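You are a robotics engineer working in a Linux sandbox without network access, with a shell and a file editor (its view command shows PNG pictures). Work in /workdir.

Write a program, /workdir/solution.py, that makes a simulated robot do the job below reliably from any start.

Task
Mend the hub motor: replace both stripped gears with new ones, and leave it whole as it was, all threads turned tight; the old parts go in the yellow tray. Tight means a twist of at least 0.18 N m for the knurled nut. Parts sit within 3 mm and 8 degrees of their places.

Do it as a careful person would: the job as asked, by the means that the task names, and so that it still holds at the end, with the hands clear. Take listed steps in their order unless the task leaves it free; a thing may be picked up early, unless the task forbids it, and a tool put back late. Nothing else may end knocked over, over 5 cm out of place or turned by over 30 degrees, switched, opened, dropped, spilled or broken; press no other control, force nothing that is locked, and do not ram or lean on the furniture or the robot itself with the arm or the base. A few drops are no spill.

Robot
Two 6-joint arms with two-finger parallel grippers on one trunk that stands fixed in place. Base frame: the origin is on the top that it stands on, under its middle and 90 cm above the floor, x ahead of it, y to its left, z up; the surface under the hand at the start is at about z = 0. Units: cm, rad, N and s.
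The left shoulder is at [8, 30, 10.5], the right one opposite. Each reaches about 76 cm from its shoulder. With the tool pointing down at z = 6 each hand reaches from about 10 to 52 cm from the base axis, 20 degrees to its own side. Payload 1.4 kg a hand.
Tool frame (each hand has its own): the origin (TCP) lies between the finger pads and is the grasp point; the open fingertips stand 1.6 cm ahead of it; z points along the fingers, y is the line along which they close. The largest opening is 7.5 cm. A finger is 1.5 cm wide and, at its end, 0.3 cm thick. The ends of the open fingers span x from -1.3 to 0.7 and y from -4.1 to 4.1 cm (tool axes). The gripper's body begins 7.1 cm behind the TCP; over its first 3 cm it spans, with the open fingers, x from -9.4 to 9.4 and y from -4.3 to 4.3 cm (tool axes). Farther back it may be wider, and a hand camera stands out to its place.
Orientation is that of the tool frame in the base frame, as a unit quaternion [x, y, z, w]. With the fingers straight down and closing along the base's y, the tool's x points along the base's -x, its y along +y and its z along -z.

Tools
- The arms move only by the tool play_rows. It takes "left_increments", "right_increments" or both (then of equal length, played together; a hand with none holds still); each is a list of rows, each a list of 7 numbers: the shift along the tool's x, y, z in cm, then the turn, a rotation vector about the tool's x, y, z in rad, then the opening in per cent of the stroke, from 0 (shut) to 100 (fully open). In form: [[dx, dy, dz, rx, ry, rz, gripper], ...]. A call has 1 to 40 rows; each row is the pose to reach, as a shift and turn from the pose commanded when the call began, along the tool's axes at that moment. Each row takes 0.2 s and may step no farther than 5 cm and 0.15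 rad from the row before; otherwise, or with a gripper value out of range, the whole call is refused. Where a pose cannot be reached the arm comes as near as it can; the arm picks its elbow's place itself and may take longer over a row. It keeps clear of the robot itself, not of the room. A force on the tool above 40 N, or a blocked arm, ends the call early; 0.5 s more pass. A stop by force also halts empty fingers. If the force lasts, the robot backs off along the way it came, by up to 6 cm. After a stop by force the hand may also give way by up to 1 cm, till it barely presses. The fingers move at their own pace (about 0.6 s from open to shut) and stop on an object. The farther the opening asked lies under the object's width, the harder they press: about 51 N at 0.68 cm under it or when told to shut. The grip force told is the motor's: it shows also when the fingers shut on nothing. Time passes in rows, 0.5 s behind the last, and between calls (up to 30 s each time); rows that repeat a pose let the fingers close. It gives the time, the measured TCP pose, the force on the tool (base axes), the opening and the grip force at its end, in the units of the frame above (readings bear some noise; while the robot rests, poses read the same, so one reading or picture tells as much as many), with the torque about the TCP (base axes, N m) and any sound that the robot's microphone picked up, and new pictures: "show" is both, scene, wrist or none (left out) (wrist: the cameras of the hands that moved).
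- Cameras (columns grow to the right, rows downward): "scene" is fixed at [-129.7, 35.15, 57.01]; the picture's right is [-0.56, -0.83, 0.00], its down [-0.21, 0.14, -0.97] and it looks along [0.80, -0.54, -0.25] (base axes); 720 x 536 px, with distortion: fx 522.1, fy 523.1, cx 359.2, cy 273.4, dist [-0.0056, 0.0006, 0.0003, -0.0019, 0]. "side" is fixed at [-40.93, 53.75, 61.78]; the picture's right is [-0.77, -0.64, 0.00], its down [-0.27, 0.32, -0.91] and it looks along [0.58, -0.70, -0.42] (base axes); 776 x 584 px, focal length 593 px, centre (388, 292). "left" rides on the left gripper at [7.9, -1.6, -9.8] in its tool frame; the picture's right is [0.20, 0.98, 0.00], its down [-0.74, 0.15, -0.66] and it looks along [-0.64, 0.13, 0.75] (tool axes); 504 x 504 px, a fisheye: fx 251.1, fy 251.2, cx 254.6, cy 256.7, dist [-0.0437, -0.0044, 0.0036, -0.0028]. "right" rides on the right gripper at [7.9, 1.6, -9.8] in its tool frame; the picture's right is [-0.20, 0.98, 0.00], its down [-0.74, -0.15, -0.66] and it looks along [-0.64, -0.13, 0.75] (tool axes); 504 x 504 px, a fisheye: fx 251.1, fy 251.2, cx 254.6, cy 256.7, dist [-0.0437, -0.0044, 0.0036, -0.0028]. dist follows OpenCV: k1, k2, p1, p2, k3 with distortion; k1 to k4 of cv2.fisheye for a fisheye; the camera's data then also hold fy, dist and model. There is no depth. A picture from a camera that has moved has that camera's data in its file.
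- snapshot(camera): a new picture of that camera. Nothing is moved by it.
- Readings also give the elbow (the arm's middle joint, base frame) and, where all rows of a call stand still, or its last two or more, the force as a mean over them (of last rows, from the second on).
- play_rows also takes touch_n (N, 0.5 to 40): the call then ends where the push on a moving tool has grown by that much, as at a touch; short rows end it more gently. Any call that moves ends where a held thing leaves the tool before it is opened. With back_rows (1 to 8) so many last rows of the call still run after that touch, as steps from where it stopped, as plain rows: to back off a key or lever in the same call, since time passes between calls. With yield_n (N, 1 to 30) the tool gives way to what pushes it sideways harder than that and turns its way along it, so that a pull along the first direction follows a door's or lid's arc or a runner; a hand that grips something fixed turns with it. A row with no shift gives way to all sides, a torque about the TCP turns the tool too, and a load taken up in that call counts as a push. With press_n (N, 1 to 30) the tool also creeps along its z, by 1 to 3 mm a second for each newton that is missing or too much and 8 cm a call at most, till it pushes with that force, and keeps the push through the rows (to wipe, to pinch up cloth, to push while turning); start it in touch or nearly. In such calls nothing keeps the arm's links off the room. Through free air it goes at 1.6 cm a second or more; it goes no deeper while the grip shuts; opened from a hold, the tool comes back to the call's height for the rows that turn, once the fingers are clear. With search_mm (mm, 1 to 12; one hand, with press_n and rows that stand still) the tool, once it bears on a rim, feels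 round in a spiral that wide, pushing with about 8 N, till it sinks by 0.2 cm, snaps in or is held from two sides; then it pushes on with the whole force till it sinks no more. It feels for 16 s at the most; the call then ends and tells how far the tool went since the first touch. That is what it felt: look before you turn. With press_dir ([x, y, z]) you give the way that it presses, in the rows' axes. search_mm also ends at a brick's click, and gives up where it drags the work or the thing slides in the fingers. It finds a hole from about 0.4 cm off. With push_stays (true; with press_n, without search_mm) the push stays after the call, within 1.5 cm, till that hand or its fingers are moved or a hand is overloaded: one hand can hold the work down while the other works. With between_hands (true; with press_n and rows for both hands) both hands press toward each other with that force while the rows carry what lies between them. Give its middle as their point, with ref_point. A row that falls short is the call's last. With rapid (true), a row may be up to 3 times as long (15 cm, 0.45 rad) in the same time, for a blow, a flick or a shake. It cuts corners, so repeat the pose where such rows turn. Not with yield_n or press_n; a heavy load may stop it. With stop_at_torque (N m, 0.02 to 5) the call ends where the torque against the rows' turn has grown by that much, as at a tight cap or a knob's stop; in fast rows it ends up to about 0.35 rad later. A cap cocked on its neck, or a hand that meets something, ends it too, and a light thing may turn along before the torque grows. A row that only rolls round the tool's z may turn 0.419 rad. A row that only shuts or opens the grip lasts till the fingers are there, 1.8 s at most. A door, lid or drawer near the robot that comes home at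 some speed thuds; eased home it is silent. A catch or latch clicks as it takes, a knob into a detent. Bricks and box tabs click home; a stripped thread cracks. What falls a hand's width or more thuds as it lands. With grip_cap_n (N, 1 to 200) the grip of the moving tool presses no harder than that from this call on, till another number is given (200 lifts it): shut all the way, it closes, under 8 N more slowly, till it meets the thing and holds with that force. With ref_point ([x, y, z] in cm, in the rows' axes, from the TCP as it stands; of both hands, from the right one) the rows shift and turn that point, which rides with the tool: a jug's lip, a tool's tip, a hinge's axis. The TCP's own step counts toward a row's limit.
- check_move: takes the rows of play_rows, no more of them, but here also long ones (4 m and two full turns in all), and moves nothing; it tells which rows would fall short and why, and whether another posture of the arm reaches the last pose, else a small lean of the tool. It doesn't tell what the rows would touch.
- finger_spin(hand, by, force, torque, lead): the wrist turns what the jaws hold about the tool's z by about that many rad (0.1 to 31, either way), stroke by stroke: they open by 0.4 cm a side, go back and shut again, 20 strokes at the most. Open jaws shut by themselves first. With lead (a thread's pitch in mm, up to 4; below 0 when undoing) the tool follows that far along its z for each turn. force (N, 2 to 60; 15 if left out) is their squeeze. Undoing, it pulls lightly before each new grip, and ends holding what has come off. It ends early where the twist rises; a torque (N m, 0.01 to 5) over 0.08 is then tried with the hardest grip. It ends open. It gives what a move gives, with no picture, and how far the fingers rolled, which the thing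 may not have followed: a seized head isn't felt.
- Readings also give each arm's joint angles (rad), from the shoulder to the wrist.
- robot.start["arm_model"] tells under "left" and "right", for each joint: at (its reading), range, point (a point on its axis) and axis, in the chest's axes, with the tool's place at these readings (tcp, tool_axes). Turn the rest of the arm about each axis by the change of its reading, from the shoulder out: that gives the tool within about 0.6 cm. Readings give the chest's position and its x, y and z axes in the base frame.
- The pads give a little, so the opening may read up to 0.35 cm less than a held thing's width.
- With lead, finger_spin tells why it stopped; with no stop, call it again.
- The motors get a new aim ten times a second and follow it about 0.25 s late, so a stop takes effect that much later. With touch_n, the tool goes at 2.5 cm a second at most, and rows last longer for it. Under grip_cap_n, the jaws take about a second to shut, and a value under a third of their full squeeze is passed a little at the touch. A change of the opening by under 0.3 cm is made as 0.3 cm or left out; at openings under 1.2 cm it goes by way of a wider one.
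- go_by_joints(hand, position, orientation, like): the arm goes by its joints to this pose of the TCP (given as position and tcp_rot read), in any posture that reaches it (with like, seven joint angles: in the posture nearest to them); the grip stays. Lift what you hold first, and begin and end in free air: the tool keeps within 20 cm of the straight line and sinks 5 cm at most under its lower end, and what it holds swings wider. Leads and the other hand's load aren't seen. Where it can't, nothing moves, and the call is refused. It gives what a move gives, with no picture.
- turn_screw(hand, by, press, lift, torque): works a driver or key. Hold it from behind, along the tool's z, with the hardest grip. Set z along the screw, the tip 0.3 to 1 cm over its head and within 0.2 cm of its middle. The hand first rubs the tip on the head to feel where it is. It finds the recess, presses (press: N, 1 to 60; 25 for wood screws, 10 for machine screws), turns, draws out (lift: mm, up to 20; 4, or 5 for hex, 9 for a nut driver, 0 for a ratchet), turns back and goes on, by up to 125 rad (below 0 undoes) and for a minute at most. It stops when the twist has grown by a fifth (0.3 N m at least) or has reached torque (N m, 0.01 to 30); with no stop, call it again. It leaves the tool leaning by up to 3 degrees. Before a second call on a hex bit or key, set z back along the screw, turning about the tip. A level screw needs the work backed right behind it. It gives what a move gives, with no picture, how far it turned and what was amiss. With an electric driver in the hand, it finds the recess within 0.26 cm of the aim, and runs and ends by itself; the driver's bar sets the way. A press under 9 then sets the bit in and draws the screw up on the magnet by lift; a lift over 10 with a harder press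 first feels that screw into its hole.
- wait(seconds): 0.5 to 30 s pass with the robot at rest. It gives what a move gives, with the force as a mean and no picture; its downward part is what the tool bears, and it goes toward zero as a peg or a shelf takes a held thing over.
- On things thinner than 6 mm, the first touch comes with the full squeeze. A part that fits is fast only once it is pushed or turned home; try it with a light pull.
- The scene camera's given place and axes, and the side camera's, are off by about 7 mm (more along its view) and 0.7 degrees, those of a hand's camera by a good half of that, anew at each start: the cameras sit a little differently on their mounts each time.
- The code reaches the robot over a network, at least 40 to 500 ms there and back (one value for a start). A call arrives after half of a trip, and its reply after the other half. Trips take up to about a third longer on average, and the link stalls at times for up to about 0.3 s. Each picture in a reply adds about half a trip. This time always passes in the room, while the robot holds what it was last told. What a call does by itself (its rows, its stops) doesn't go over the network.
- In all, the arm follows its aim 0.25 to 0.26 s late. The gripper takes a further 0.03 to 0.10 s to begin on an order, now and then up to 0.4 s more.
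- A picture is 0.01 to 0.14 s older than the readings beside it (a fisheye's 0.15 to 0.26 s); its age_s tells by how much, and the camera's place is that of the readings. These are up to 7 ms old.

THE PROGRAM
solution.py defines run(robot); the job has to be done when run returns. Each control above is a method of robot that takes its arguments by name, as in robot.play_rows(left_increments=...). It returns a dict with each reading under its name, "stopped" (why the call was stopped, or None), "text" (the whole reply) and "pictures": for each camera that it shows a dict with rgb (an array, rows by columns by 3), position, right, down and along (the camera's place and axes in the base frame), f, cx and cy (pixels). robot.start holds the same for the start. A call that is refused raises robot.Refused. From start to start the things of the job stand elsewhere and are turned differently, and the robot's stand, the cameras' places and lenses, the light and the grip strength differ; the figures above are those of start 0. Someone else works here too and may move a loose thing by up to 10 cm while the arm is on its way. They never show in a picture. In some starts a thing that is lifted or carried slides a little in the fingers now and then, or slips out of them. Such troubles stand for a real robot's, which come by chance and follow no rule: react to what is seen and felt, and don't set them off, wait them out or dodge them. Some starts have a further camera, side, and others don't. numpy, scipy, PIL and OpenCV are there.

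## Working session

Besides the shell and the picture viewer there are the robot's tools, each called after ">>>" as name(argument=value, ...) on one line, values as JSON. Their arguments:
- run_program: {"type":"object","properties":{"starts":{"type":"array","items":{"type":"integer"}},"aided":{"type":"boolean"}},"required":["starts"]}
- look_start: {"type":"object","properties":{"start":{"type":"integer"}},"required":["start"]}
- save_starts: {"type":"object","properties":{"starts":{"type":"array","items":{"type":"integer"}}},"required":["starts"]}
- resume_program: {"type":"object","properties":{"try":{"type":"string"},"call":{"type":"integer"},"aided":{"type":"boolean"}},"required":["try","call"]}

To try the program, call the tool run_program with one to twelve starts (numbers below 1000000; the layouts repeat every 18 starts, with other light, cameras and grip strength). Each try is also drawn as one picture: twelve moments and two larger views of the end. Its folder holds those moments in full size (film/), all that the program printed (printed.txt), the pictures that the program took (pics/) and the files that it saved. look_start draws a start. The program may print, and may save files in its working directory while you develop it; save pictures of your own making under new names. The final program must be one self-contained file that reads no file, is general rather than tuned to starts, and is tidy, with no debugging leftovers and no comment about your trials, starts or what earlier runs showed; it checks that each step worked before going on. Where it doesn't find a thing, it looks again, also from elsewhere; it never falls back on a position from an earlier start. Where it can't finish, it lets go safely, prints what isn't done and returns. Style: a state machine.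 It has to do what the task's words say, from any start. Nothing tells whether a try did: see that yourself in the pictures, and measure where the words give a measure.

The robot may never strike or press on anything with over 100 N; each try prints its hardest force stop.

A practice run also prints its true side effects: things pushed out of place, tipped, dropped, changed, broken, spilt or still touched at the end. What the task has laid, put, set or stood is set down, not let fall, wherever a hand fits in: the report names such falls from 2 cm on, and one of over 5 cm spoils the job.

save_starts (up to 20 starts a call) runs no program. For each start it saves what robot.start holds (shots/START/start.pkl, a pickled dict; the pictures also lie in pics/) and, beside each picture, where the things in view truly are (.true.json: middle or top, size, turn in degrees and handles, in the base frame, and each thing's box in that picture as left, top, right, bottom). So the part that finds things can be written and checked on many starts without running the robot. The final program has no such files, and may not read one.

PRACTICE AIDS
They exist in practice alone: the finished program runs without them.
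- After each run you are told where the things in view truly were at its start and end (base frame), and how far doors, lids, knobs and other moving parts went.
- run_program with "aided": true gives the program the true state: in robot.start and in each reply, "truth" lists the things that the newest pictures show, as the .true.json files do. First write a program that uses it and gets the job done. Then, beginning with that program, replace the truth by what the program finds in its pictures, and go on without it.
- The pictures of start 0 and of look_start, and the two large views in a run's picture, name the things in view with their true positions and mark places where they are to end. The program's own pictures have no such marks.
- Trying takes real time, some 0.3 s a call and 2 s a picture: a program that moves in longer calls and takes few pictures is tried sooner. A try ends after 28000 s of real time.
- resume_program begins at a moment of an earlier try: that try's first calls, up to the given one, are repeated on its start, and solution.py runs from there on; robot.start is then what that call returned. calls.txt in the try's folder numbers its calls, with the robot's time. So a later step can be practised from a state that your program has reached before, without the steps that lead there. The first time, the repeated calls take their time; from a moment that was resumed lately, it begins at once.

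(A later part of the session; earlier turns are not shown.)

>>> run_program(starts=[100,101,102,103,104,105,106,107], aided=true)

```text
start 100: the program ran to its end; ended at 1045 s after 522 calls; force stops 0; side effects: motor worn was dropped, not set down; picture: runs/029_start100/film.png
truly, at the start (base frame, cm): planet gear middle [24.3, 21.3, 2.2], turned -12.0 degrees; planet gear middle [30.4, 20.7, 2.2], turned 175.0 degrees; motor cover middle [31.8, 6.3, 8.6], turned -90.0 degrees; seal spacer middle [31.8, 6.3, 10.9], turned -90.0 degrees; knurled nut middle [31.8, 6.3, 11.9], turned -90.0 degrees; yellow tray top [36.2, -21.1, 1.6], turned -90.0 degrees; scrap tray middle [36.2, -21.1, 2.7], turned -90.0 degrees; crimp press sliding table middle [54.0, -36.0, 3.8], slid to 12.0 (shut 0.0, open 12.0); wheel hub bearing middle [32.0, -47.0, 4.1], slid to 0.0 (shut 0.0, open 0.7); wheel hub middle [32.0, -47.0, 1.9], turned 0.0 degrees; motor shell middle [31.8, 6.3, 7.3], turned -90.0 degrees; crimp press ram middle [66.5, -36.0, 16.7], slid to -0.0 (shut 0.0, open 3.6); pack charger mode dial middle [58.8, 25.3, 7.4], turned to 0.0 degrees (shut 0.0, open 120.0); wheel hub bearing middle [26.0, -56.0, 4.1], slid to 0.0 (shut 0.0, open 0.7); wheel hub middle [26.0, -56.0, 1.9], turned 0.0 degrees; motor leaflet middle [48.2, 3.0, 14.9], turned -90.0 degrees
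truly, at the end (base frame, cm): planet gear middle [34.4, 7.8, 6.4], turned -142.0 degrees; motor cover middle [31.7, 6.3, 8.6], turned -90.0 degrees; seal spacer middle [31.7, 6.3, 10.9], turned -91.0 degrees; knurled nut middle [31.8, 6.3, 11.9], turned -79.0 degrees; stripped gear middle [36.5, -20.2, 2.6], turned 21.0 degrees; stripped gear middle [39.2, -10.5, 2.2], turned -42.0 degrees; yellow tray top [36.2, -21.2, 1.6], turned -90.0 degrees; wheel hub bearing middle [32.0, -47.0, 4.1], slid to 0.0 (shut 0.0, open 0.7); wheel hub middle [32.0, -47.0, 1.9], turned 0.0 degrees; scrap tray middle [36.2, -21.2, 2.7], turned -90.0 degrees; wheel hub bearing middle [26.0, -56.0, 4.1], slid to 0.0 (shut 0.0, open 0.7); crimp press sliding table middle [54.0, -36.0, 3.8], slid to 12.0 (shut 0.0, open 12.0); wheel hub middle [26.0, -56.0, 1.9], turned 0.0 degrees; motor shell middle [31.8, 6.3, 7.3], turned -91.0 degrees; pack charger mode dial middle [58.8, 25.3, 7.4], turned to 0.0 degrees (shut 0.0, open 120.0); motor leaflet middle [48.2, 3.0, 14.9], turned -90.0 degrees
truly, parts that move: crimp press sliding table slides from 0 (shut) to 120 (open) mm: 120 at the start, 120 to 120 on the way, 120 at the end; wheel hub bearing slides from 0 (shut) to 7 (open) mm: 0 at the start, 0 to 0 on the way, 0 at the end; crimp press ram slides from 0 (shut) to 36 (open) mm: -0 at the start, -0 to -0 on the way, -0 at the end; pack charger mode dial turns from 0 (shut) to 120 (open) degrees: 0 at the start, 0 to 0 on the way, 0 at the end; service bench left top drawer slides from 0 (shut) to 368 (open) mm: 0 at the start, 0 to 0 on the way, 0 at the end; pack charger start button slides from 0 (shut) to 3 (open) mm: -0 at the start, -0 to -0 on the way, -0 at the end; load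 tester load button slides from 0 (shut) to 3 (open) mm: -0 at the start, -0 to -0 on the way, -0 at the end; bearing press sliding table slides from 0 (shut) to 120 (open) mm: 120 at the start, 120 to 120 on the way, 120 at the end
Setback: dropped
Setback: dropped
Setback: there is no way to hold the stripped gear
Setback: there is no way to hold the stripped gear
Setback: there is no way to hold the stripped gear
Setback: dropped
The motor is mended.

start 101: the program ran to its end; ended at 1410 s after 632 calls; force stops 0; side effects: motor worn was dropped, not set down; picture: runs/029_start101/film.png
truly, at the start (base frame, cm): planet gear middle [25.9, 22.0, 2.2], turned 172.0 degrees; planet gear middle [20.8, 12.4, 2.2], turned -65.0 degrees; motor cover middle [31.8, 6.3, 8.6], turned -90.0 degrees; seal spacer middle [31.8, 6.3, 10.9], turned -90.0 degrees; knurled nut middle [31.8, 6.3, 11.9], turned -90.0 degrees; yellow tray top [36.2, -21.1, 1.6], turned -90.0 degrees; scrap tray middle [36.2, -21.1, 2.7], turned -90.0 degrees; crimp press sliding table middle [54.0, -36.0, 3.8], slid to 12.0 (shut 0.0, open 12.0); wheel hub bearing middle [32.0, -47.0, 4.1], slid to 0.0 (shut 0.0, open 0.7); wheel hub middle [32.0, -47.0, 1.9], turned 0.0 degrees; motor shell middle [31.8, 6.3, 7.3], turned -90.0 degrees; crimp press ram middle [66.5, -36.0, 16.7], slid to -0.0 (shut 0.0, open 3.6); pack charger mode dial middle [58.8, 25.3, 7.4], turned to 0.0 degrees (shut 0.0, open 120.0); wheel hub bearing middle [26.0, -56.0, 4.1], slid to 0.0 (shut 0.0, open 0.7); pack charger start button middle [57.7, 18.3, 6.2], slid to -0.0 (shut 0.0, open 0.3); wheel hub middle [26.0, -56.0, 1.9], turned 0.0 degrees
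truly, at the end (base frame, cm): planet gear middle [29.1, 7.8, 6.4], turned 167.0 degrees; planet gear middle [34.3, 7.8, 6.4], turned -11.0 degrees; motor cover middle [31.7, 6.4, 8.6], turned -92.0 degrees; seal spacer middle [31.7, 6.4, 10.9], turned -92.0 degrees; knurled nut middle [31.7, 6.3, 11.9], turned -19.0 degrees; stripped gear middle [35.3, -10.2, 2.2], turned -49.0 degrees; stripped gear middle [36.3, -19.5, 2.6], turned -146.0 degrees; yellow tray top [36.2, -21.2, 1.6], turned -90.0 degrees; wheel hub bearing middle [32.0, -47.0, 4.1], slid to 0.0 (shut 0.0, open 0.7); wheel hub middle [32.0, -47.0, 1.9], turned 0.0 degrees; scrap tray middle [36.2, -21.2, 2.7], turned -90.0 degrees; wheel hub bearing middle [26.0, -56.0, 4.1], slid to 0.0 (shut 0.0, open 0.7); crimp press sliding table middle [54.0, -36.0, 3.8], slid to 12.0 (shut 0.0, open 12.0); motor shell middle [31.7, 6.3, 7.3], turned -90.0 degrees; wheel hub middle [26.0, -56.0, 1.9], turned 0.0 degrees; pack charger mode dial middle [58.8, 25.3, 7.4], turned to 0.0 degrees (shut 0.0, open 120.0)
truly, parts that move: crimp press sliding table slides from 0 (shut) to 120 (open) mm: 120 at the start, 120 to 120 on the way, 120 at the end; wheel hub bearing slides from 0 (shut) to 7 (open) mm: 0 at the start, 0 to 0 on the way, 0 at the end; crimp press ram slides from 0 (shut) to 36 (open) mm: -0 at the start, -0 to -0 on the way, -0 at the end; pack charger mode dial turns from 0 (shut) to 120 (open) degrees: 0 at the start, 0 to 0 on the way, 0 at the end; pack charger start button slides from 0 (shut) to 3 (open) mm: -0 at the start, -0 to -0 on the way, -0 at the end; service bench left top drawer slides from 0 (shut) to 368 (open) mm: 0 at the start, 0 to 0 on the way, 0 at the end; load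 tester load button slides from 0 (shut) to 3 (open) mm: -0 at the start, -0 to -0 on the way, -0 at the end; bearing press sliding table slides from 0 (shut) to 120 (open) mm: 120 at the start, 120 to 120 on the way, 120 at the end
Setback: dropped
Setback: dropped
Setback: dropped
Setback: dropped
Setback: the stripped gear is not where it was
Setback: the stripped gear is not where it was
Setback: there is no way to hold the stripped gear
Setback: there is no way to hold the stripped gear
Setback: there is no way to hold the stripped gear
Setback: dropped
Setback: the nut is not where it was
The motor is mended.

start 102: the program ran to its end; ended at 1039 s after 485 calls; force stops 0; side effects: none; picture: runs/029_start102/film.png
truly, at the start (base frame, cm): planet gear middle [28.2, 21.2, 2.2], turned 176.0 degrees; planet gear middle [38.0, 15.8, 2.2], turned -102.0 degrees; motor cover middle [31.8, 6.3, 8.6], turned -90.0 degrees; seal spacer middle [31.8, 6.3, 10.9], turned -90.0 degrees; knurled nut middle [31.8, 6.3, 11.9], turned -90.0 degrees; yellow tray top [36.2, -21.1, 1.6], turned -90.0 degrees; scrap tray middle [36.2, -21.1, 2.7], turned -90.0 degrees; crimp press sliding table middle [54.0, -36.0, 3.8], slid to 12.0 (shut 0.0, open 12.0); wheel hub bearing middle [32.0, -47.0, 4.1], slid to 0.0 (shut 0.0, open 0.7); programmer start button middle [56.0, -18.2, 4.8], slid to -0.0 (shut 0.0, open 0.3); wheel hub middle [32.0, -47.0, 1.9], turned 0.0 degrees; motor shell middle [31.8, 6.3, 7.3], turned -90.0 degrees; programmer speed limit dial middle [59.5, -12.2, 6.6], turned to 0.0 degrees (shut 0.0, open 120.0); crimp press ram middle [66.5, -36.0, 16.7], slid to -0.0 (shut 0.0, open 3.6); pack charger mode dial middle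 [58.8, 25.3, 7.4], turned to 0.0 degrees (shut 0.0, open 120.0); pack charger start button middle [57.7, 18.3, 6.2], slid to -0.0 (shut 0.0, open 0.3)
truly, at the end (base frame, cm): planet gear middle [34.3, 7.8, 6.4], turned 13.0 degrees; motor cover middle [31.7, 6.4, 8.6], turned -91.0 degrees; seal spacer middle [31.7, 6.4, 10.9], turned -92.0 degrees; knurled nut middle [31.8, 6.3, 11.9], turned -106.0 degrees; stripped gear middle [37.2, -19.5, 2.6], turned 3.0 degrees; stripped gear middle [37.1, -23.8, 2.6], turned -71.0 degrees; yellow tray top [36.2, -21.1, 1.6], turned -90.0 degrees; wheel hub bearing middle [32.0, -47.0, 4.1], slid to 0.0 (shut 0.0, open 0.7); wheel hub middle [32.0, -47.0, 1.9], turned 0.0 degrees; scrap tray middle [36.2, -21.1, 2.7], turned -90.0 degrees; wheel hub bearing middle [26.0, -56.0, 4.1], slid to 0.0 (shut 0.0, open 0.7); crimp press sliding table middle [54.0, -36.0, 3.8], slid to 12.0 (shut 0.0, open 12.0); wheel hub middle [26.0, -56.0, 1.9], turned 0.0 degrees; motor shell middle [31.8, 6.3, 7.3], turned -90.0 degrees; pack charger mode dial middle [58.8, 25.3, 7.4], turned to 0.0 degrees (shut 0.0, open 120.0); pack charger start button middle [57.7, 18.3, 6.2], slid to -0.0 (shut 0.0, open 0.3)
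truly, parts that move: crimp press sliding table slides from 0 (shut) to 120 (open) mm: 120 at the start, 120 to 120 on the way, 120 at the end; wheel hub bearing slides from 0 (shut) to 7 (open) mm: 0 at the start, 0 to 0 on the way, 0 at the end; programmer start button slides from 0 (shut) to 3 (open) mm: -0 at the start, -0 to -0 on the way, -0 at the end; programmer speed limit dial turns from 0 (shut) to 120 (open) degrees: 0 at the start, 0 to 0 on the way, 0 at the end; crimp press ram slides from 0 (shut) to 36 (open) mm: -0 at the start, -0 to -0 on the way, -0 at the end; pack charger mode dial turns from 0 (shut) to 120 (open) degrees: 0 at the start, 0 to 0 on the way, 0 at the end; pack charger start button slides from 0 (shut) to 3 (open) mm: -0 at the start, -0 to -0 on the way, -0 at the end; load tester load button slides from 0 (shut) to 3 (open) mm: -0 at the start, -0 to -0 on the way, -0 at the end
The motor is mended.

start 103: the program ran to its end; ended at 1488 s after 695 calls; force stops 0; side effects: none; picture: runs/029_start103/film.png
truly, at the start (base frame, cm): planet gear middle [27.4, 26.4, 1.0], turned -144.0 degrees; planet gear middle [37.7, 16.9, 2.2], turned 33.0 degrees; motor cover middle [31.8, 6.3, 8.6], turned -90.0 degrees; seal spacer middle [31.8, 6.3, 10.9], turned -90.0 degrees; knurled nut middle [31.8, 6.3, 11.9], turned -90.0 degrees; yellow tray top [36.2, -21.1, 1.6], turned -90.0 degrees; scrap tray middle [36.2, -21.1, 2.7], turned -90.0 degrees; crimp press sliding table middle [54.0, -36.0, 3.8], slid to 12.0 (shut 0.0, open 12.0); wheel hub bearing middle [32.0, -47.0, 4.1], slid to 0.0 (shut 0.0, open 0.7); programmer start button middle [56.0, -18.2, 4.8], slid to -0.0 (shut 0.0, open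 0.3); wheel hub middle [32.0, -47.0, 1.9], turned 0.0 degrees; motor shell middle [31.8, 6.3, 7.3], turned -90.0 degrees; programmer speed limit dial middle [59.5, -12.2, 6.6], turned to 0.0 degrees (shut 0.0, open 120.0); crimp press ram middle [66.5, -36.0, 16.7], slid to -0.0 (shut 0.0, open 3.6); pack charger mode dial middle [58.8, 25.3, 7.4], turned to 0.0 degrees (shut 0.0, open 120.0); pack charger start button middle [57.7, 18.3, 6.2], slid to -0.0 (shut 0.0, open 0.3)
truly, at the end (base frame, cm): planet gear middle [34.4, 7.8, 6.4], turned 140.0 degrees; motor cover middle [31.7, 6.3, 8.6], turned -90.0 degrees; seal spacer middle [31.7, 6.3, 10.9], turned -91.0 degrees; knurled nut middle [31.8, 6.3, 11.9], turned -45.0 degrees; stripped gear middle [36.8, -19.7, 2.6], turned 30.0 degrees; stripped gear middle [37.8, -25.2, 2.6], turned -69.0 degrees; yellow tray top [36.2, -21.1, 1.6], turned -90.0 degrees; wheel hub bearing middle [32.0, -47.0, 4.1], slid to 0.0 (shut 0.0, open 0.7); wheel hub middle [32.0, -47.0, 1.9], turned 0.0 degrees; scrap tray middle [36.2, -21.1, 2.7], turned -90.0 degrees; wheel hub bearing middle [26.0, -56.0, 4.1], slid to 0.0 (shut 0.0, open 0.7); crimp press sliding table middle [54.0, -36.0, 3.8], slid to 12.0 (shut 0.0, open 12.0); motor shell middle [31.8, 6.3, 7.3], turned -91.0 degrees; wheel hub middle [26.0, -56.0, 1.9], turned 0.0 degrees; pack charger mode dial middle [58.8, 25.3, 7.4], turned to 0.0 degrees (shut 0.0, open 120.0); pack charger start button middle [57.7, 18.3, 6.2], slid to -0.0 (shut 0.0, open 0.3)
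truly, parts that move: crimp press sliding table slides from 0 (shut) to 120 (open) mm: 120 at the start, 120 to 120 on the way, 120 at the end; wheel hub bearing slides from 0 (shut) to 7 (open) mm: 0 at the start, 0 to 0 on the way, 0 at the end; programmer start button slides from 0 (shut) to 3 (open) mm: -0 at the start, -0 to -0 on the way, -0 at the end; programmer speed limit dial turns from 0 (shut) to 120 (open) degrees: 0 at the start, 0 to 0 on the way, 0 at the end; crimp press ram slides from 0 (shut) to 36 (open) mm: -0 at the start, -0 to -0 on the way, -0 at the end; pack charger mode dial turns from 0 (shut) to 120 (open) degrees: 0 at the start, 0 to 0 on the way, 0 at the end; pack charger start button slides from 0 (shut) to 3 (open) mm: -0 at the start, -0 to -0 on the way, -0 at the end; load tester load button slides from 0 (shut) to 3 (open) mm: -0 at the start, -0 to -0 on the way, -0 at the end
Setback: dropped
Setback: the spacer is not where it was
Setback: dropped
Setback: dropped
Setback: dropped
Setback: dropped
Setback: dropped
Setback: dropped
Setback: dropped
Setback: the cover is not where it was
The motor is mended.

start 104: the program ran to its end; ended at 881 s after 474 calls; force stops 0; side effects: none; picture: runs/029_start104/film.png
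truly, at the start (base frame, cm): planet gear middle [22.6, 14.7, 2.2], turned 98.0 degrees; planet gear middle [28.7, 22.3, 2.2], turned -35.0 degrees; motor cover middle [31.8, 6.3, 8.6], turned -90.0 degrees; seal spacer middle [31.8, 6.3, 10.9], turned -90.0 degrees; knurled nut middle [31.8, 6.3, 11.9], turned -90.0 degrees; yellow tray top [36.2, -21.1, 1.6], turned -90.0 degrees; scrap tray middle [36.2, -21.1, 2.7], turned -90.0 degrees; crimp press sliding table middle [54.0, -36.0, 3.8], slid to 12.0 (shut 0.0, open 12.0); wheel hub bearing middle [32.0, -47.0, 4.1], slid to 0.0 (shut 0.0, open 0.7); programmer start button middle [56.0, -18.2, 4.8], slid to -0.0 (shut 0.0, open 0.3); wheel hub middle [32.0, -47.0, 1.9], turned 0.0 degrees; motor shell middle [31.8, 6.3, 7.3], turned -90.0 degrees; programmer speed limit dial middle [59.5, -12.2, 6.6], turned to 0.0 degrees (shut 0.0, open 120.0); crimp press ram middle [66.5, -36.0, 16.7], slid to -0.0 (shut 0.0, open 3.6); pack charger mode dial middle [58.8, 25.3, 7.4], turned to 0.0 degrees (shut 0.0, open 120.0); pack charger start button middle [57.7, 18.3, 6.2], slid to -0.0 (shut 0.0, open 0.3)
truly, at the end (base frame, cm): planet gear middle [34.4, 7.8, 6.4], turned 167.0 degrees; planet gear middle [29.2, 7.8, 6.4], turned -39.0 degrees; motor cover middle [31.8, 6.4, 8.6], turned -91.0 degrees; seal spacer middle [31.8, 6.3, 10.9], turned -90.0 degrees; knurled nut middle [31.8, 6.3, 11.9], turned -111.0 degrees; stripped gear middle [37.0, -18.9, 2.6], turned 26.0 degrees; stripped gear middle [37.1, -24.4, 2.6], turned -80.0 degrees; yellow tray top [36.2, -21.1, 1.6], turned -90.0 degrees; wheel hub bearing middle [32.0, -47.0, 4.1], slid to 0.0 (shut 0.0, open 0.7); wheel hub middle [32.0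, -47.0, 1.9], turned 0.0 degrees; scrap tray middle [36.2, -21.1, 2.7], turned -90.0 degrees; wheel hub bearing middle [26.0, -56.0, 4.1], slid to 0.0 (shut 0.0, open 0.7); crimp press sliding table middle [54.0, -36.0, 3.8], slid to 12.0 (shut 0.0, open 12.0); wheel hub middle [26.0, -56.0, 1.9], turned 0.0 degrees; motor shell middle [31.8, 6.3, 7.3], turned -91.0 degrees; pack charger mode dial middle [58.8, 25.3, 7.4], turned to 0.0 degrees (shut 0.0, open 120.0)
truly, parts that move: crimp press sliding table slides from 0 (shut) to 120 (open) mm: 120 at the start, 120 to 120 on the way, 120 at the end; wheel hub bearing slides from 0 (shut) to 7 (open) mm: 0 at the start, 0 to 0 on the way, 0 at the end; programmer start button slides from 0 (shut) to 3 (open) mm: -0 at the start, -0 to -0 on the way, -0 at the end; programmer speed limit dial turns from 0 (shut) to 120 (open) degrees: 0 at the start, 0 to 0 on the way, 0 at the end; crimp press ram slides from 0 (shut) to 36 (open) mm: -0 at the start, -0 to -0 on the way, -0 at the end; pack charger mode dial turns from 0 (shut) to 120 (open) degrees: 0 at the start, 0 to 0 on the way, 0 at the end; pack charger start button slides from 0 (shut) to 3 (open) mm: -0 at the start, -0 to -0 on the way, -0 at the end; load tester load button slides from 0 (shut) to 3 (open) mm: -0 at the start, -0 to -0 on the way, -0 at the end
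The motor is mended.

start 105: the program ran to its end; ended at 960 s after 505 calls; force stops 0; side effects: none; picture: runs/029_start105/film.png
truly, at the start (base frame, cm): planet gear middle [25.9, 21.9, 2.2], turned 174.0 degrees; planet gear middle [33.9, 19.6, 2.2], turned -39.0 degrees; motor cover middle [31.8, 6.3, 8.6], turned -90.0 degrees; seal spacer middle [31.8, 6.3, 10.9], turned -90.0 degrees; knurled nut middle [31.8, 6.3, 11.9], turned -90.0 degrees; yellow tray top [36.2, -21.1, 1.6], turned -90.0 degrees; scrap tray middle [36.2, -21.1, 2.7], turned -90.0 degrees; crimp press sliding table middle [54.0, -36.0, 3.8], slid to 12.0 (shut 0.0, open 12.0); wheel hub bearing middle [32.0, -47.0, 4.1], slid to 0.0 (shut 0.0, open 0.7); wheel hub middle [32.0, -47.0, 1.9], turned 0.0 degrees; motor shell middle [31.8, 6.3, 7.3], turned -90.0 degrees; programmer speed limit dial middle [59.5, -12.2, 6.6], turned to 0.0 degrees (shut 0.0, open 120.0); crimp press ram middle [66.5, -36.0, 16.7], slid to -0.0 (shut 0.0, open 3.6); pack charger mode dial middle [58.8, 25.3, 7.4], turned to 0.0 degrees (shut 0.0, open 120.0); wheel hub bearing middle [26.0, -56.0, 4.1], slid to 0.0 (shut 0.0, open 0.7); motor leaflet middle [48.2, 3.0, 14.9], turned -90.0 degrees
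truly, at the end (base frame, cm): planet gear middle [29.2, 7.9, 6.4], turned 164.0 degrees; planet gear middle [34.4, 7.7, 6.4], turned 38.0 degrees; motor cover middle [31.7, 6.3, 8.6], turned -91.0 degrees; seal spacer middle [31.7, 6.3, 10.9], turned -90.0 degrees; knurled nut middle [31.8, 6.3, 11.9], turned -104.0 degrees; stripped gear middle [37.3, -19.7, 2.6], turned 28.0 degrees; stripped gear middle [35.7, -24.5, 2.6], turned -79.0 degrees; yellow tray top [36.2, -21.1, 1.6], turned -90.0 degrees; wheel hub bearing middle [32.0, -47.0, 4.1], slid to 0.0 (shut 0.0, open 0.7); wheel hub middle [32.0, -47.0, 1.9], turned 0.0 degrees; scrap tray middle [36.2, -21.1, 2.7], turned -90.0 degrees; wheel hub bearing middle [26.0, -56.0, 4.1], slid to 0.0 (shut 0.0, open 0.7); crimp press sliding table middle [54.0, -36.0, 3.8], slid to 12.0 (shut 0.0, open 12.0); wheel hub middle [26.0, -56.0, 1.9], turned 0.0 degrees; motor shell middle [31.8, 6.3, 7.3], turned -91.0 degrees; pack charger mode dial middle [58.8, 25.3, 7.4], turned to 0.0 degrees (shut 0.0, open 120.0)
truly, parts that move: crimp press sliding table slides from 0 (shut) to 120 (open) mm: 120 at the start, 120 to 120 on the way, 120 at the end; wheel hub bearing slides from 0 (shut) to 7 (open) mm: 0 at the start, 0 to 0 on the way, 0 at the end; programmer speed limit dial turns from 0 (shut) to 120 (open) degrees: 0 at the start, 0 to 0 on the way, 0 at the end; crimp press ram slides from 0 (shut) to 36 (open) mm: -0 at the start, -0 to -0 on the way, -0 at the end; pack charger mode dial turns from 0 (shut) to 120 (open) degrees: 0 at the start, 0 to 0 on the way, 0 at the end; load tester load button slides from 0 (shut) to 3 (open) mm: -0 at the start, -0 to -0 on the way, -0 at the end; service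 bench left top drawer slides from 0 (shut) to 368 (open) mm: 0 at the start, 0 to 0 on the way, 0 at the end; pack charger start button slides from 0 (shut) to 3 (open) mm: -0 at the start, -0 to -0 on the way, -0 at the end
Setback: dropped
The motor is mended.

start 106: the program ran to its end; ended at 1525 s after 668 calls; force stops 0; side effects: none; picture: runs/029_start106/film.png
truly, at the start (base frame, cm): planet gear middle [29.9, 18.5, 2.2], turned 100.0 degrees; planet gear middle [34.8, 15.4, 2.2], turned -77.0 degrees; motor cover middle [31.8, 6.3, 8.6], turned -90.0 degrees; seal spacer middle [31.8, 6.3, 10.9], turned -90.0 degrees; knurled nut middle [31.8, 6.3, 11.9], turned -90.0 degrees; yellow tray top [36.2, -21.1, 1.6], turned -90.0 degrees; scrap tray middle [36.2, -21.1, 2.7], turned -90.0 degrees; crimp press sliding table middle [54.0, -36.0, 3.8], slid to 12.0 (shut 0.0, open 12.0); wheel hub bearing middle [32.0, -47.0, 4.1], slid to 0.0 (shut 0.0, open 0.7); programmer start button middle [56.0, -18.2, 4.8], slid to -0.0 (shut 0.0, open 0.3); wheel hub middle [32.0, -47.0, 1.9], turned 0.0 degrees; motor shell middle [31.8, 6.3, 7.3], turned -90.0 degrees; programmer speed limit dial middle [59.5, -12.2, 6.6], turned to 0.0 degrees (shut 0.0, open 120.0); crimp press ram middle [66.5, -36.0, 16.7], slid to -0.0 (shut 0.0, open 3.6); pack charger mode dial middle [58.8, 25.3, 7.4], turned to 0.0 degrees (shut 0.0, open 120.0); pack charger start button middle [57.7, 18.3, 6.2], slid to -0.0 (shut 0.0, open 0.3)
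truly, at the end (base frame, cm): planet gear middle [27.6, 18.1, 2.6], turned 9.0 degrees; planet gear middle [29.1, 7.8, 6.4], turned -92.0 degrees; motor cover middle [31.7, 6.3, 8.6], turned -90.0 degrees; seal spacer middle [31.7, 6.3, 10.9], turned -90.0 degrees; knurled nut middle [31.8, 6.3, 11.9], turned -100.0 degrees; stripped gear middle [36.3, -18.7, 2.6], turned 23.0 degrees; stripped gear middle [36.9, -24.6, 2.6], turned -85.0 degrees; yellow tray top [36.2, -21.2, 1.6], turned -90.0 degrees; wheel hub bearing middle [32.0, -47.0, 4.1], slid to 0.0 (shut 0.0, open 0.7); wheel hub middle [32.0, -47.0, 1.9], turned 0.0 degrees; scrap tray middle [36.2, -21.2, 2.7], turned -90.0 degrees; wheel hub bearing middle [26.0, -56.0, 4.1], slid to 0.0 (shut 0.0, open 0.7); crimp press sliding table middle [54.0, -36.0, 3.8], slid to 12.0 (shut 0.0, open 12.0); motor shell middle [31.8, 6.3, 7.3], turned -90.0 degrees; wheel hub middle [26.0, -56.0, 1.9], turned 0.0 degrees; pack charger mode dial middle [58.8, 25.3, 7.4], turned to 0.0 degrees (shut 0.0, open 120.0)
truly, parts that move: crimp press sliding table slides from 0 (shut) to 120 (open) mm: 120 at the start, 120 to 120 on the way, 120 at the end; wheel hub bearing slides from 0 (shut) to 7 (open) mm: 0 at the start, 0 to 0 on the way, 0 at the end; programmer start button slides from 0 (shut) to 3 (open) mm: -0 at the start, -0 to -0 on the way, -0 at the end; programmer speed limit dial turns from 0 (shut) to 120 (open) degrees: 0 at the start, 0 to 0 on the way, 0 at the end; crimp press ram slides from 0 (shut) to 36 (open) mm: -0 at the start, -0 to -0 on the way, -0 at the end; pack charger mode dial turns from 0 (shut) to 120 (open) degrees: 0 at the start, 0 to 0 on the way, 0 at the end; pack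 charger start button slides from 0 (shut) to 3 (open) mm: -0 at the start, -0 to -0 on the way, -0 at the end; service bench left top drawer slides from 0 (shut) to 368 (open) mm: 0 at the start, 0 to 0 on the way, 0 at the end
Setback: dropped
Setback: dropped
Setback: dropped
Setback: dropped
Setback: the new gear was not found
Setback: the new gear was not found
Setback: the new gear was not found
Setback: dropped
Setback: dropped
Setback: dropped
Setback: dropped
The motor is mended.

start 107: the program ran to its end; ended at 1118 s after 532 calls; force stops 0; side effects: none; picture: runs/029_start107/film.png
truly, at the start (base frame, cm): planet gear middle [23.7, 22.9, 2.2], turned 32.0 degrees; planet gear middle [33.8, 19.5, 2.2], turned 122.0 degrees; motor cover middle [31.8, 6.3, 8.6], turned -90.0 degrees; seal spacer middle [31.8, 6.3, 10.9], turned -90.0 degrees; knurled nut middle [31.8, 6.3, 11.9], turned -90.0 degrees; yellow tray top [36.2, -21.1, 1.6], turned -90.0 degrees; scrap tray middle [36.2, -21.1, 2.7], turned -90.0 degrees; crimp press sliding table middle [54.0, -36.0, 3.8], slid to 12.0 (shut 0.0, open 12.0); wheel hub bearing middle [32.0, -47.0, 4.1], slid to 0.0 (shut 0.0, open 0.7); programmer start button middle [56.0, -18.2, 4.8], slid to -0.0 (shut 0.0, open 0.3); wheel hub middle [32.0, -47.0, 1.9], turned 0.0 degrees; motor shell middle [31.8, 6.3, 7.3], turned -90.0 degrees; programmer speed limit dial middle [59.5, -12.2, 6.6], turned to 0.0 degrees (shut 0.0, open 120.0); crimp press ram middle [66.5, -36.0, 16.7], slid to -0.0 (shut 0.0, open 3.6); pack charger mode dial middle [58.8, 25.3, 7.4], turned to 0.0 degrees (shut 0.0, open 120.0); pack charger start button middle [57.7, 18.3, 6.2], slid to -0.0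 (shut 0.0, open 0.3)
truly, at the end (base frame, cm): planet gear middle [34.4, 7.8, 6.4], turned -142.0 degrees; motor cover middle [31.7, 6.3, 8.6], turned -100.0 degrees; seal spacer middle [31.7, 6.3, 10.9], turned -82.0 degrees; knurled nut middle [31.8, 6.3, 11.9], turned -90.0 degrees; stripped gear middle [37.0, -19.9, 2.6], turned 30.0 degrees; stripped gear middle [35.3, -24.8, 2.6], turned -82.0 degrees; yellow tray top [36.2, -21.1, 1.6], turned -90.0 degrees; wheel hub bearing middle [32.0, -47.0, 4.1], slid to 0.0 (shut 0.0, open 0.7); wheel hub middle [32.0, -47.0, 1.9], turned 0.0 degrees; scrap tray middle [36.2, -21.1, 2.7], turned -90.0 degrees; wheel hub bearing middle [26.0, -56.0, 4.1], slid to 0.0 (shut 0.0, open 0.7); crimp press sliding table middle [54.0, -36.0, 3.8], slid to 12.0 (shut 0.0, open 12.0); motor shell middle [31.8, 6.3, 7.3], turned -91.0 degrees; wheel hub middle [26.0, -56.0, 1.9], turned 0.0 degrees; pack charger mode dial middle [58.8, 25.3, 7.4], turned to 0.0 degrees (shut 0.0, open 120.0); pack charger start button middle [57.7, 18.3, 6.2], slid to -0.0 (shut 0.0, open 0.3)
truly, parts that move: crimp press sliding table slides from 0 (shut) to 120 (open) mm: 120 at the start, 120 to 120 on the way, 120 at the end; wheel hub bearing slides from 0 (shut) to 7 (open) mm: 0 at the start, 0 to 0 on the way, 0 at the end; programmer start button slides from 0 (shut) to 3 (open) mm: -0 at the start, -0 to -0 on the way, -0 at the end; programmer speed limit dial turns from 0 (shut) to 120 (open) degrees: 0 at the start, 0 to 0 on the way, 0 at the end; crimp press ram slides from 0 (shut) to 36 (open) mm: -0 at the start, -0 to -0 on the way, -0 at the end; pack charger mode dial turns from 0 (shut) to 120 (open) degrees: 0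 at the start, 0 to 0 on the way, 0 at the end; pack charger start button slides from 0 (shut) to 3 (open) mm: -0 at the start, -0 to -0 on the way, -0 at the end; load tester load button slides from 0 (shut) to 3 (open) mm: -0 at the start, -0 to -0 on the way, -0 at the end
Setback: dropped
Setback: dropped
Setback: dropped
Setback: the fingers met something over the spacer
The motor is mended.
```

```bash
cd /workdir/dev; ls; ls /workdir/runs | tail -30; wc -l src/*.py; cat log.sh; cat build.py; cat sab.py
```

```text
build.py
devtools.py
e1.py
e2.py
e3.py
e4.py
ed.py
edge.py
entry.py
f1.pkl
f1.py
f10.py
f11.py
f12.py
f13.py
f14.py
f15.py
f16.py
f17.py
f18.py
f2.py
f3.pkl
f3.py
f4.py
f5.py
f6.py
f7.py
f8.py
f9.py
full.py
g1.py
g2.py
g3.py
g4.py
geo.py
holds.py
kfit.py
kin.py
lib.py
lib0.py
lib1.py
log.sh
m1.py
mont.py
p.py
sab.py
sfm.py
sfm_003_start0.pkl
sfm_003_start3.pkl
src
src_027
src_028
stats.py
t.py
t2.py
v.py
x1.py
x10.py
x11.py
x12.py
x13.py
x14.py
x2.py
x3.py
x4.py
x5.py
x6.py
x7.py
x8.py
x9.py
xlib.py
y1.py
027_start12
027_start13
027_start15
027_start16
027_start17
027_start2
027_start4
027_start5
027_start7
027_start9
028_start11
028_start14
028_start19
028_start20
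028_start27
028_start3
028_start34
028_start38
028_start52
028_start56
028_start6
028_start8
029_start100
029_start101
029_start102
029_start103
029_start104
029_start105
029_start106
029_start107
  127 src/a_geometry.py
  111 src/b_camera.py
  143 src/c_map.py
   69 src/d_chain.py
  162 src/e_hand.py
  167 src/f_calibrate.py
  137 src/g_shapes.py
  129 src/h_seeing.py
  183 src/i_room.py
   79 src/j_parts.py
  626 src/k_job.py
 1933 total
#!/bin/bash
# log.sh run [from-call [to-call]] : the dev log without motions
awk -v a=${2:-0} -v b=${3:-99999} '{n=substr($1,2)+0} n>=a&&n<=b' /workdir/runs/$1/dev.txt | grep -vE "\]   at |\]   view|\] look |CHECKPOINT|STATE (choose|step_done)|motor\?" | sed -E 's/ +/ /g; s/\[ /[/g; s/np.float64//g' | cut -c1-190
import sys,glob,re
# build.py dev <script>  |  build.py final
src=''.join(open(f).read() for f in sorted(glob.glob('/workdir/dev/src/*.py')))
if sys.argv[1]=='final':
    out=''.join(l for l in src.splitlines(True) if not l.rstrip().endswith('# dev'))
else:
    out=src+'\n'+open('/workdir/dev/devtools.py').read()+'\n'+open(sys.argv[2]).read()
    for a in sys.argv[3:]: out+='\n'+a+'\n'
compile(out,'solution.py','exec')
open('/workdir/solution.py','w').write(out)
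import traceback
RESUME=None
P_DROP=0.22
def run(robot):
    robot=Recorder(robot)
    try:
        job=dev.restore(RESUME,robot) if RESUME else Job(robot)
        rng=np.random.default_rng(int(abs(job.hand.read.p.sum())*1e3)+int(job.hand.robot.start['pictures']['left']['rgb'].sum()))
        plain=Hand.play_orders; state={'name':''}
        def play(hand,orders,opening=None,**k):
            if job.hold and state['name'] in('take','park','scrap','mount') and len(orders)>4:
                P=[hand.pose_at(q).p for q in orders]
                if norm(P[-1]-hand.aim.p)>2.4 and (state['name']=='take' or norm((P[-1]-hand.aim.p)[:2])>1.5) and rng.random()<P_DROP*(.5 if state['name']=='take' else 1):
                    n=int(rng.integers(2,len(orders)-1)); k2=min(n+3,len(orders))
                    origin=hand.chain.read(hand.order)
                    if n>36: plain(hand,orders[:n-5]); orders=orders[n-5:]; k2-=n-5; n=5; origin=hand.chain.read(hand.order)
                    ways=[origin.inverse()@hand.chain.read(q) for q in orders[:k2]]
                    rows=[[*w.p.tolist(),*turn_vector(w.R).tolist(),0 if i<n else 100*(job.part.opening-.5)/STROKE] for i,w in enumerate(ways)]
                    dev.note('DROP',job.part.name,state['name'],(hand.pose_at(orders[n])@job.hold).p-job.shell.pose.p)
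                    hand._note(robot.play_rows(left_increments=rows)); hand.order=hand.q; hand.in_step=False; hand.opening=job.part.opening
                    raise Setback('dropped')
            return plain(hand,orders,opening,**k)
        Hand.play_orders=play
        note=dev.state
        def st(j,s):
            state['name']=s.__name__; note(j,s)
            if s.__name__ in('approach','recover') and j.setbacks and j.part:
                t=dev.truth or []; t=t.get('things',[]) if isinstance(t,dict) else t
                dev.note('TRUTH',[(x['name'],x.get('centre'),x.get('tilt')) for x in t if j.part.name.split()[-1] in x['name']])
            if s.__name__=='choose' and j.steps and j.steps[0][0] is not None and len(said)>2 and said[-1]==said[-2]==said[-3]!='dropped':
                part=j.steps[0][0]; dev.note('SKIP',part.name); said.clear(); j.setbacks=0
                if j.hold: j.hand.grip(5); j.hold=None
                j.steps=[x for x in j.steps if x[0] is not part and not (part is j.nut and x[1] in('tighten','review'))]
        said=[]; plain_note=dev.note
        def nt(*a):
            if a[0]=='SETBACK': said.append(str(a[1]))
            if a[0]=='STATE' and a[1]=='step_done': said.clear()
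            plain_note(*a)
        dev.note=nt
        dev.state=st
        job.run()
    except Exception:
        dev.note('CRASH',traceback.format_exc()); print(traceback.format_exc()[-600:])
    finally:
        dev.dump()
```

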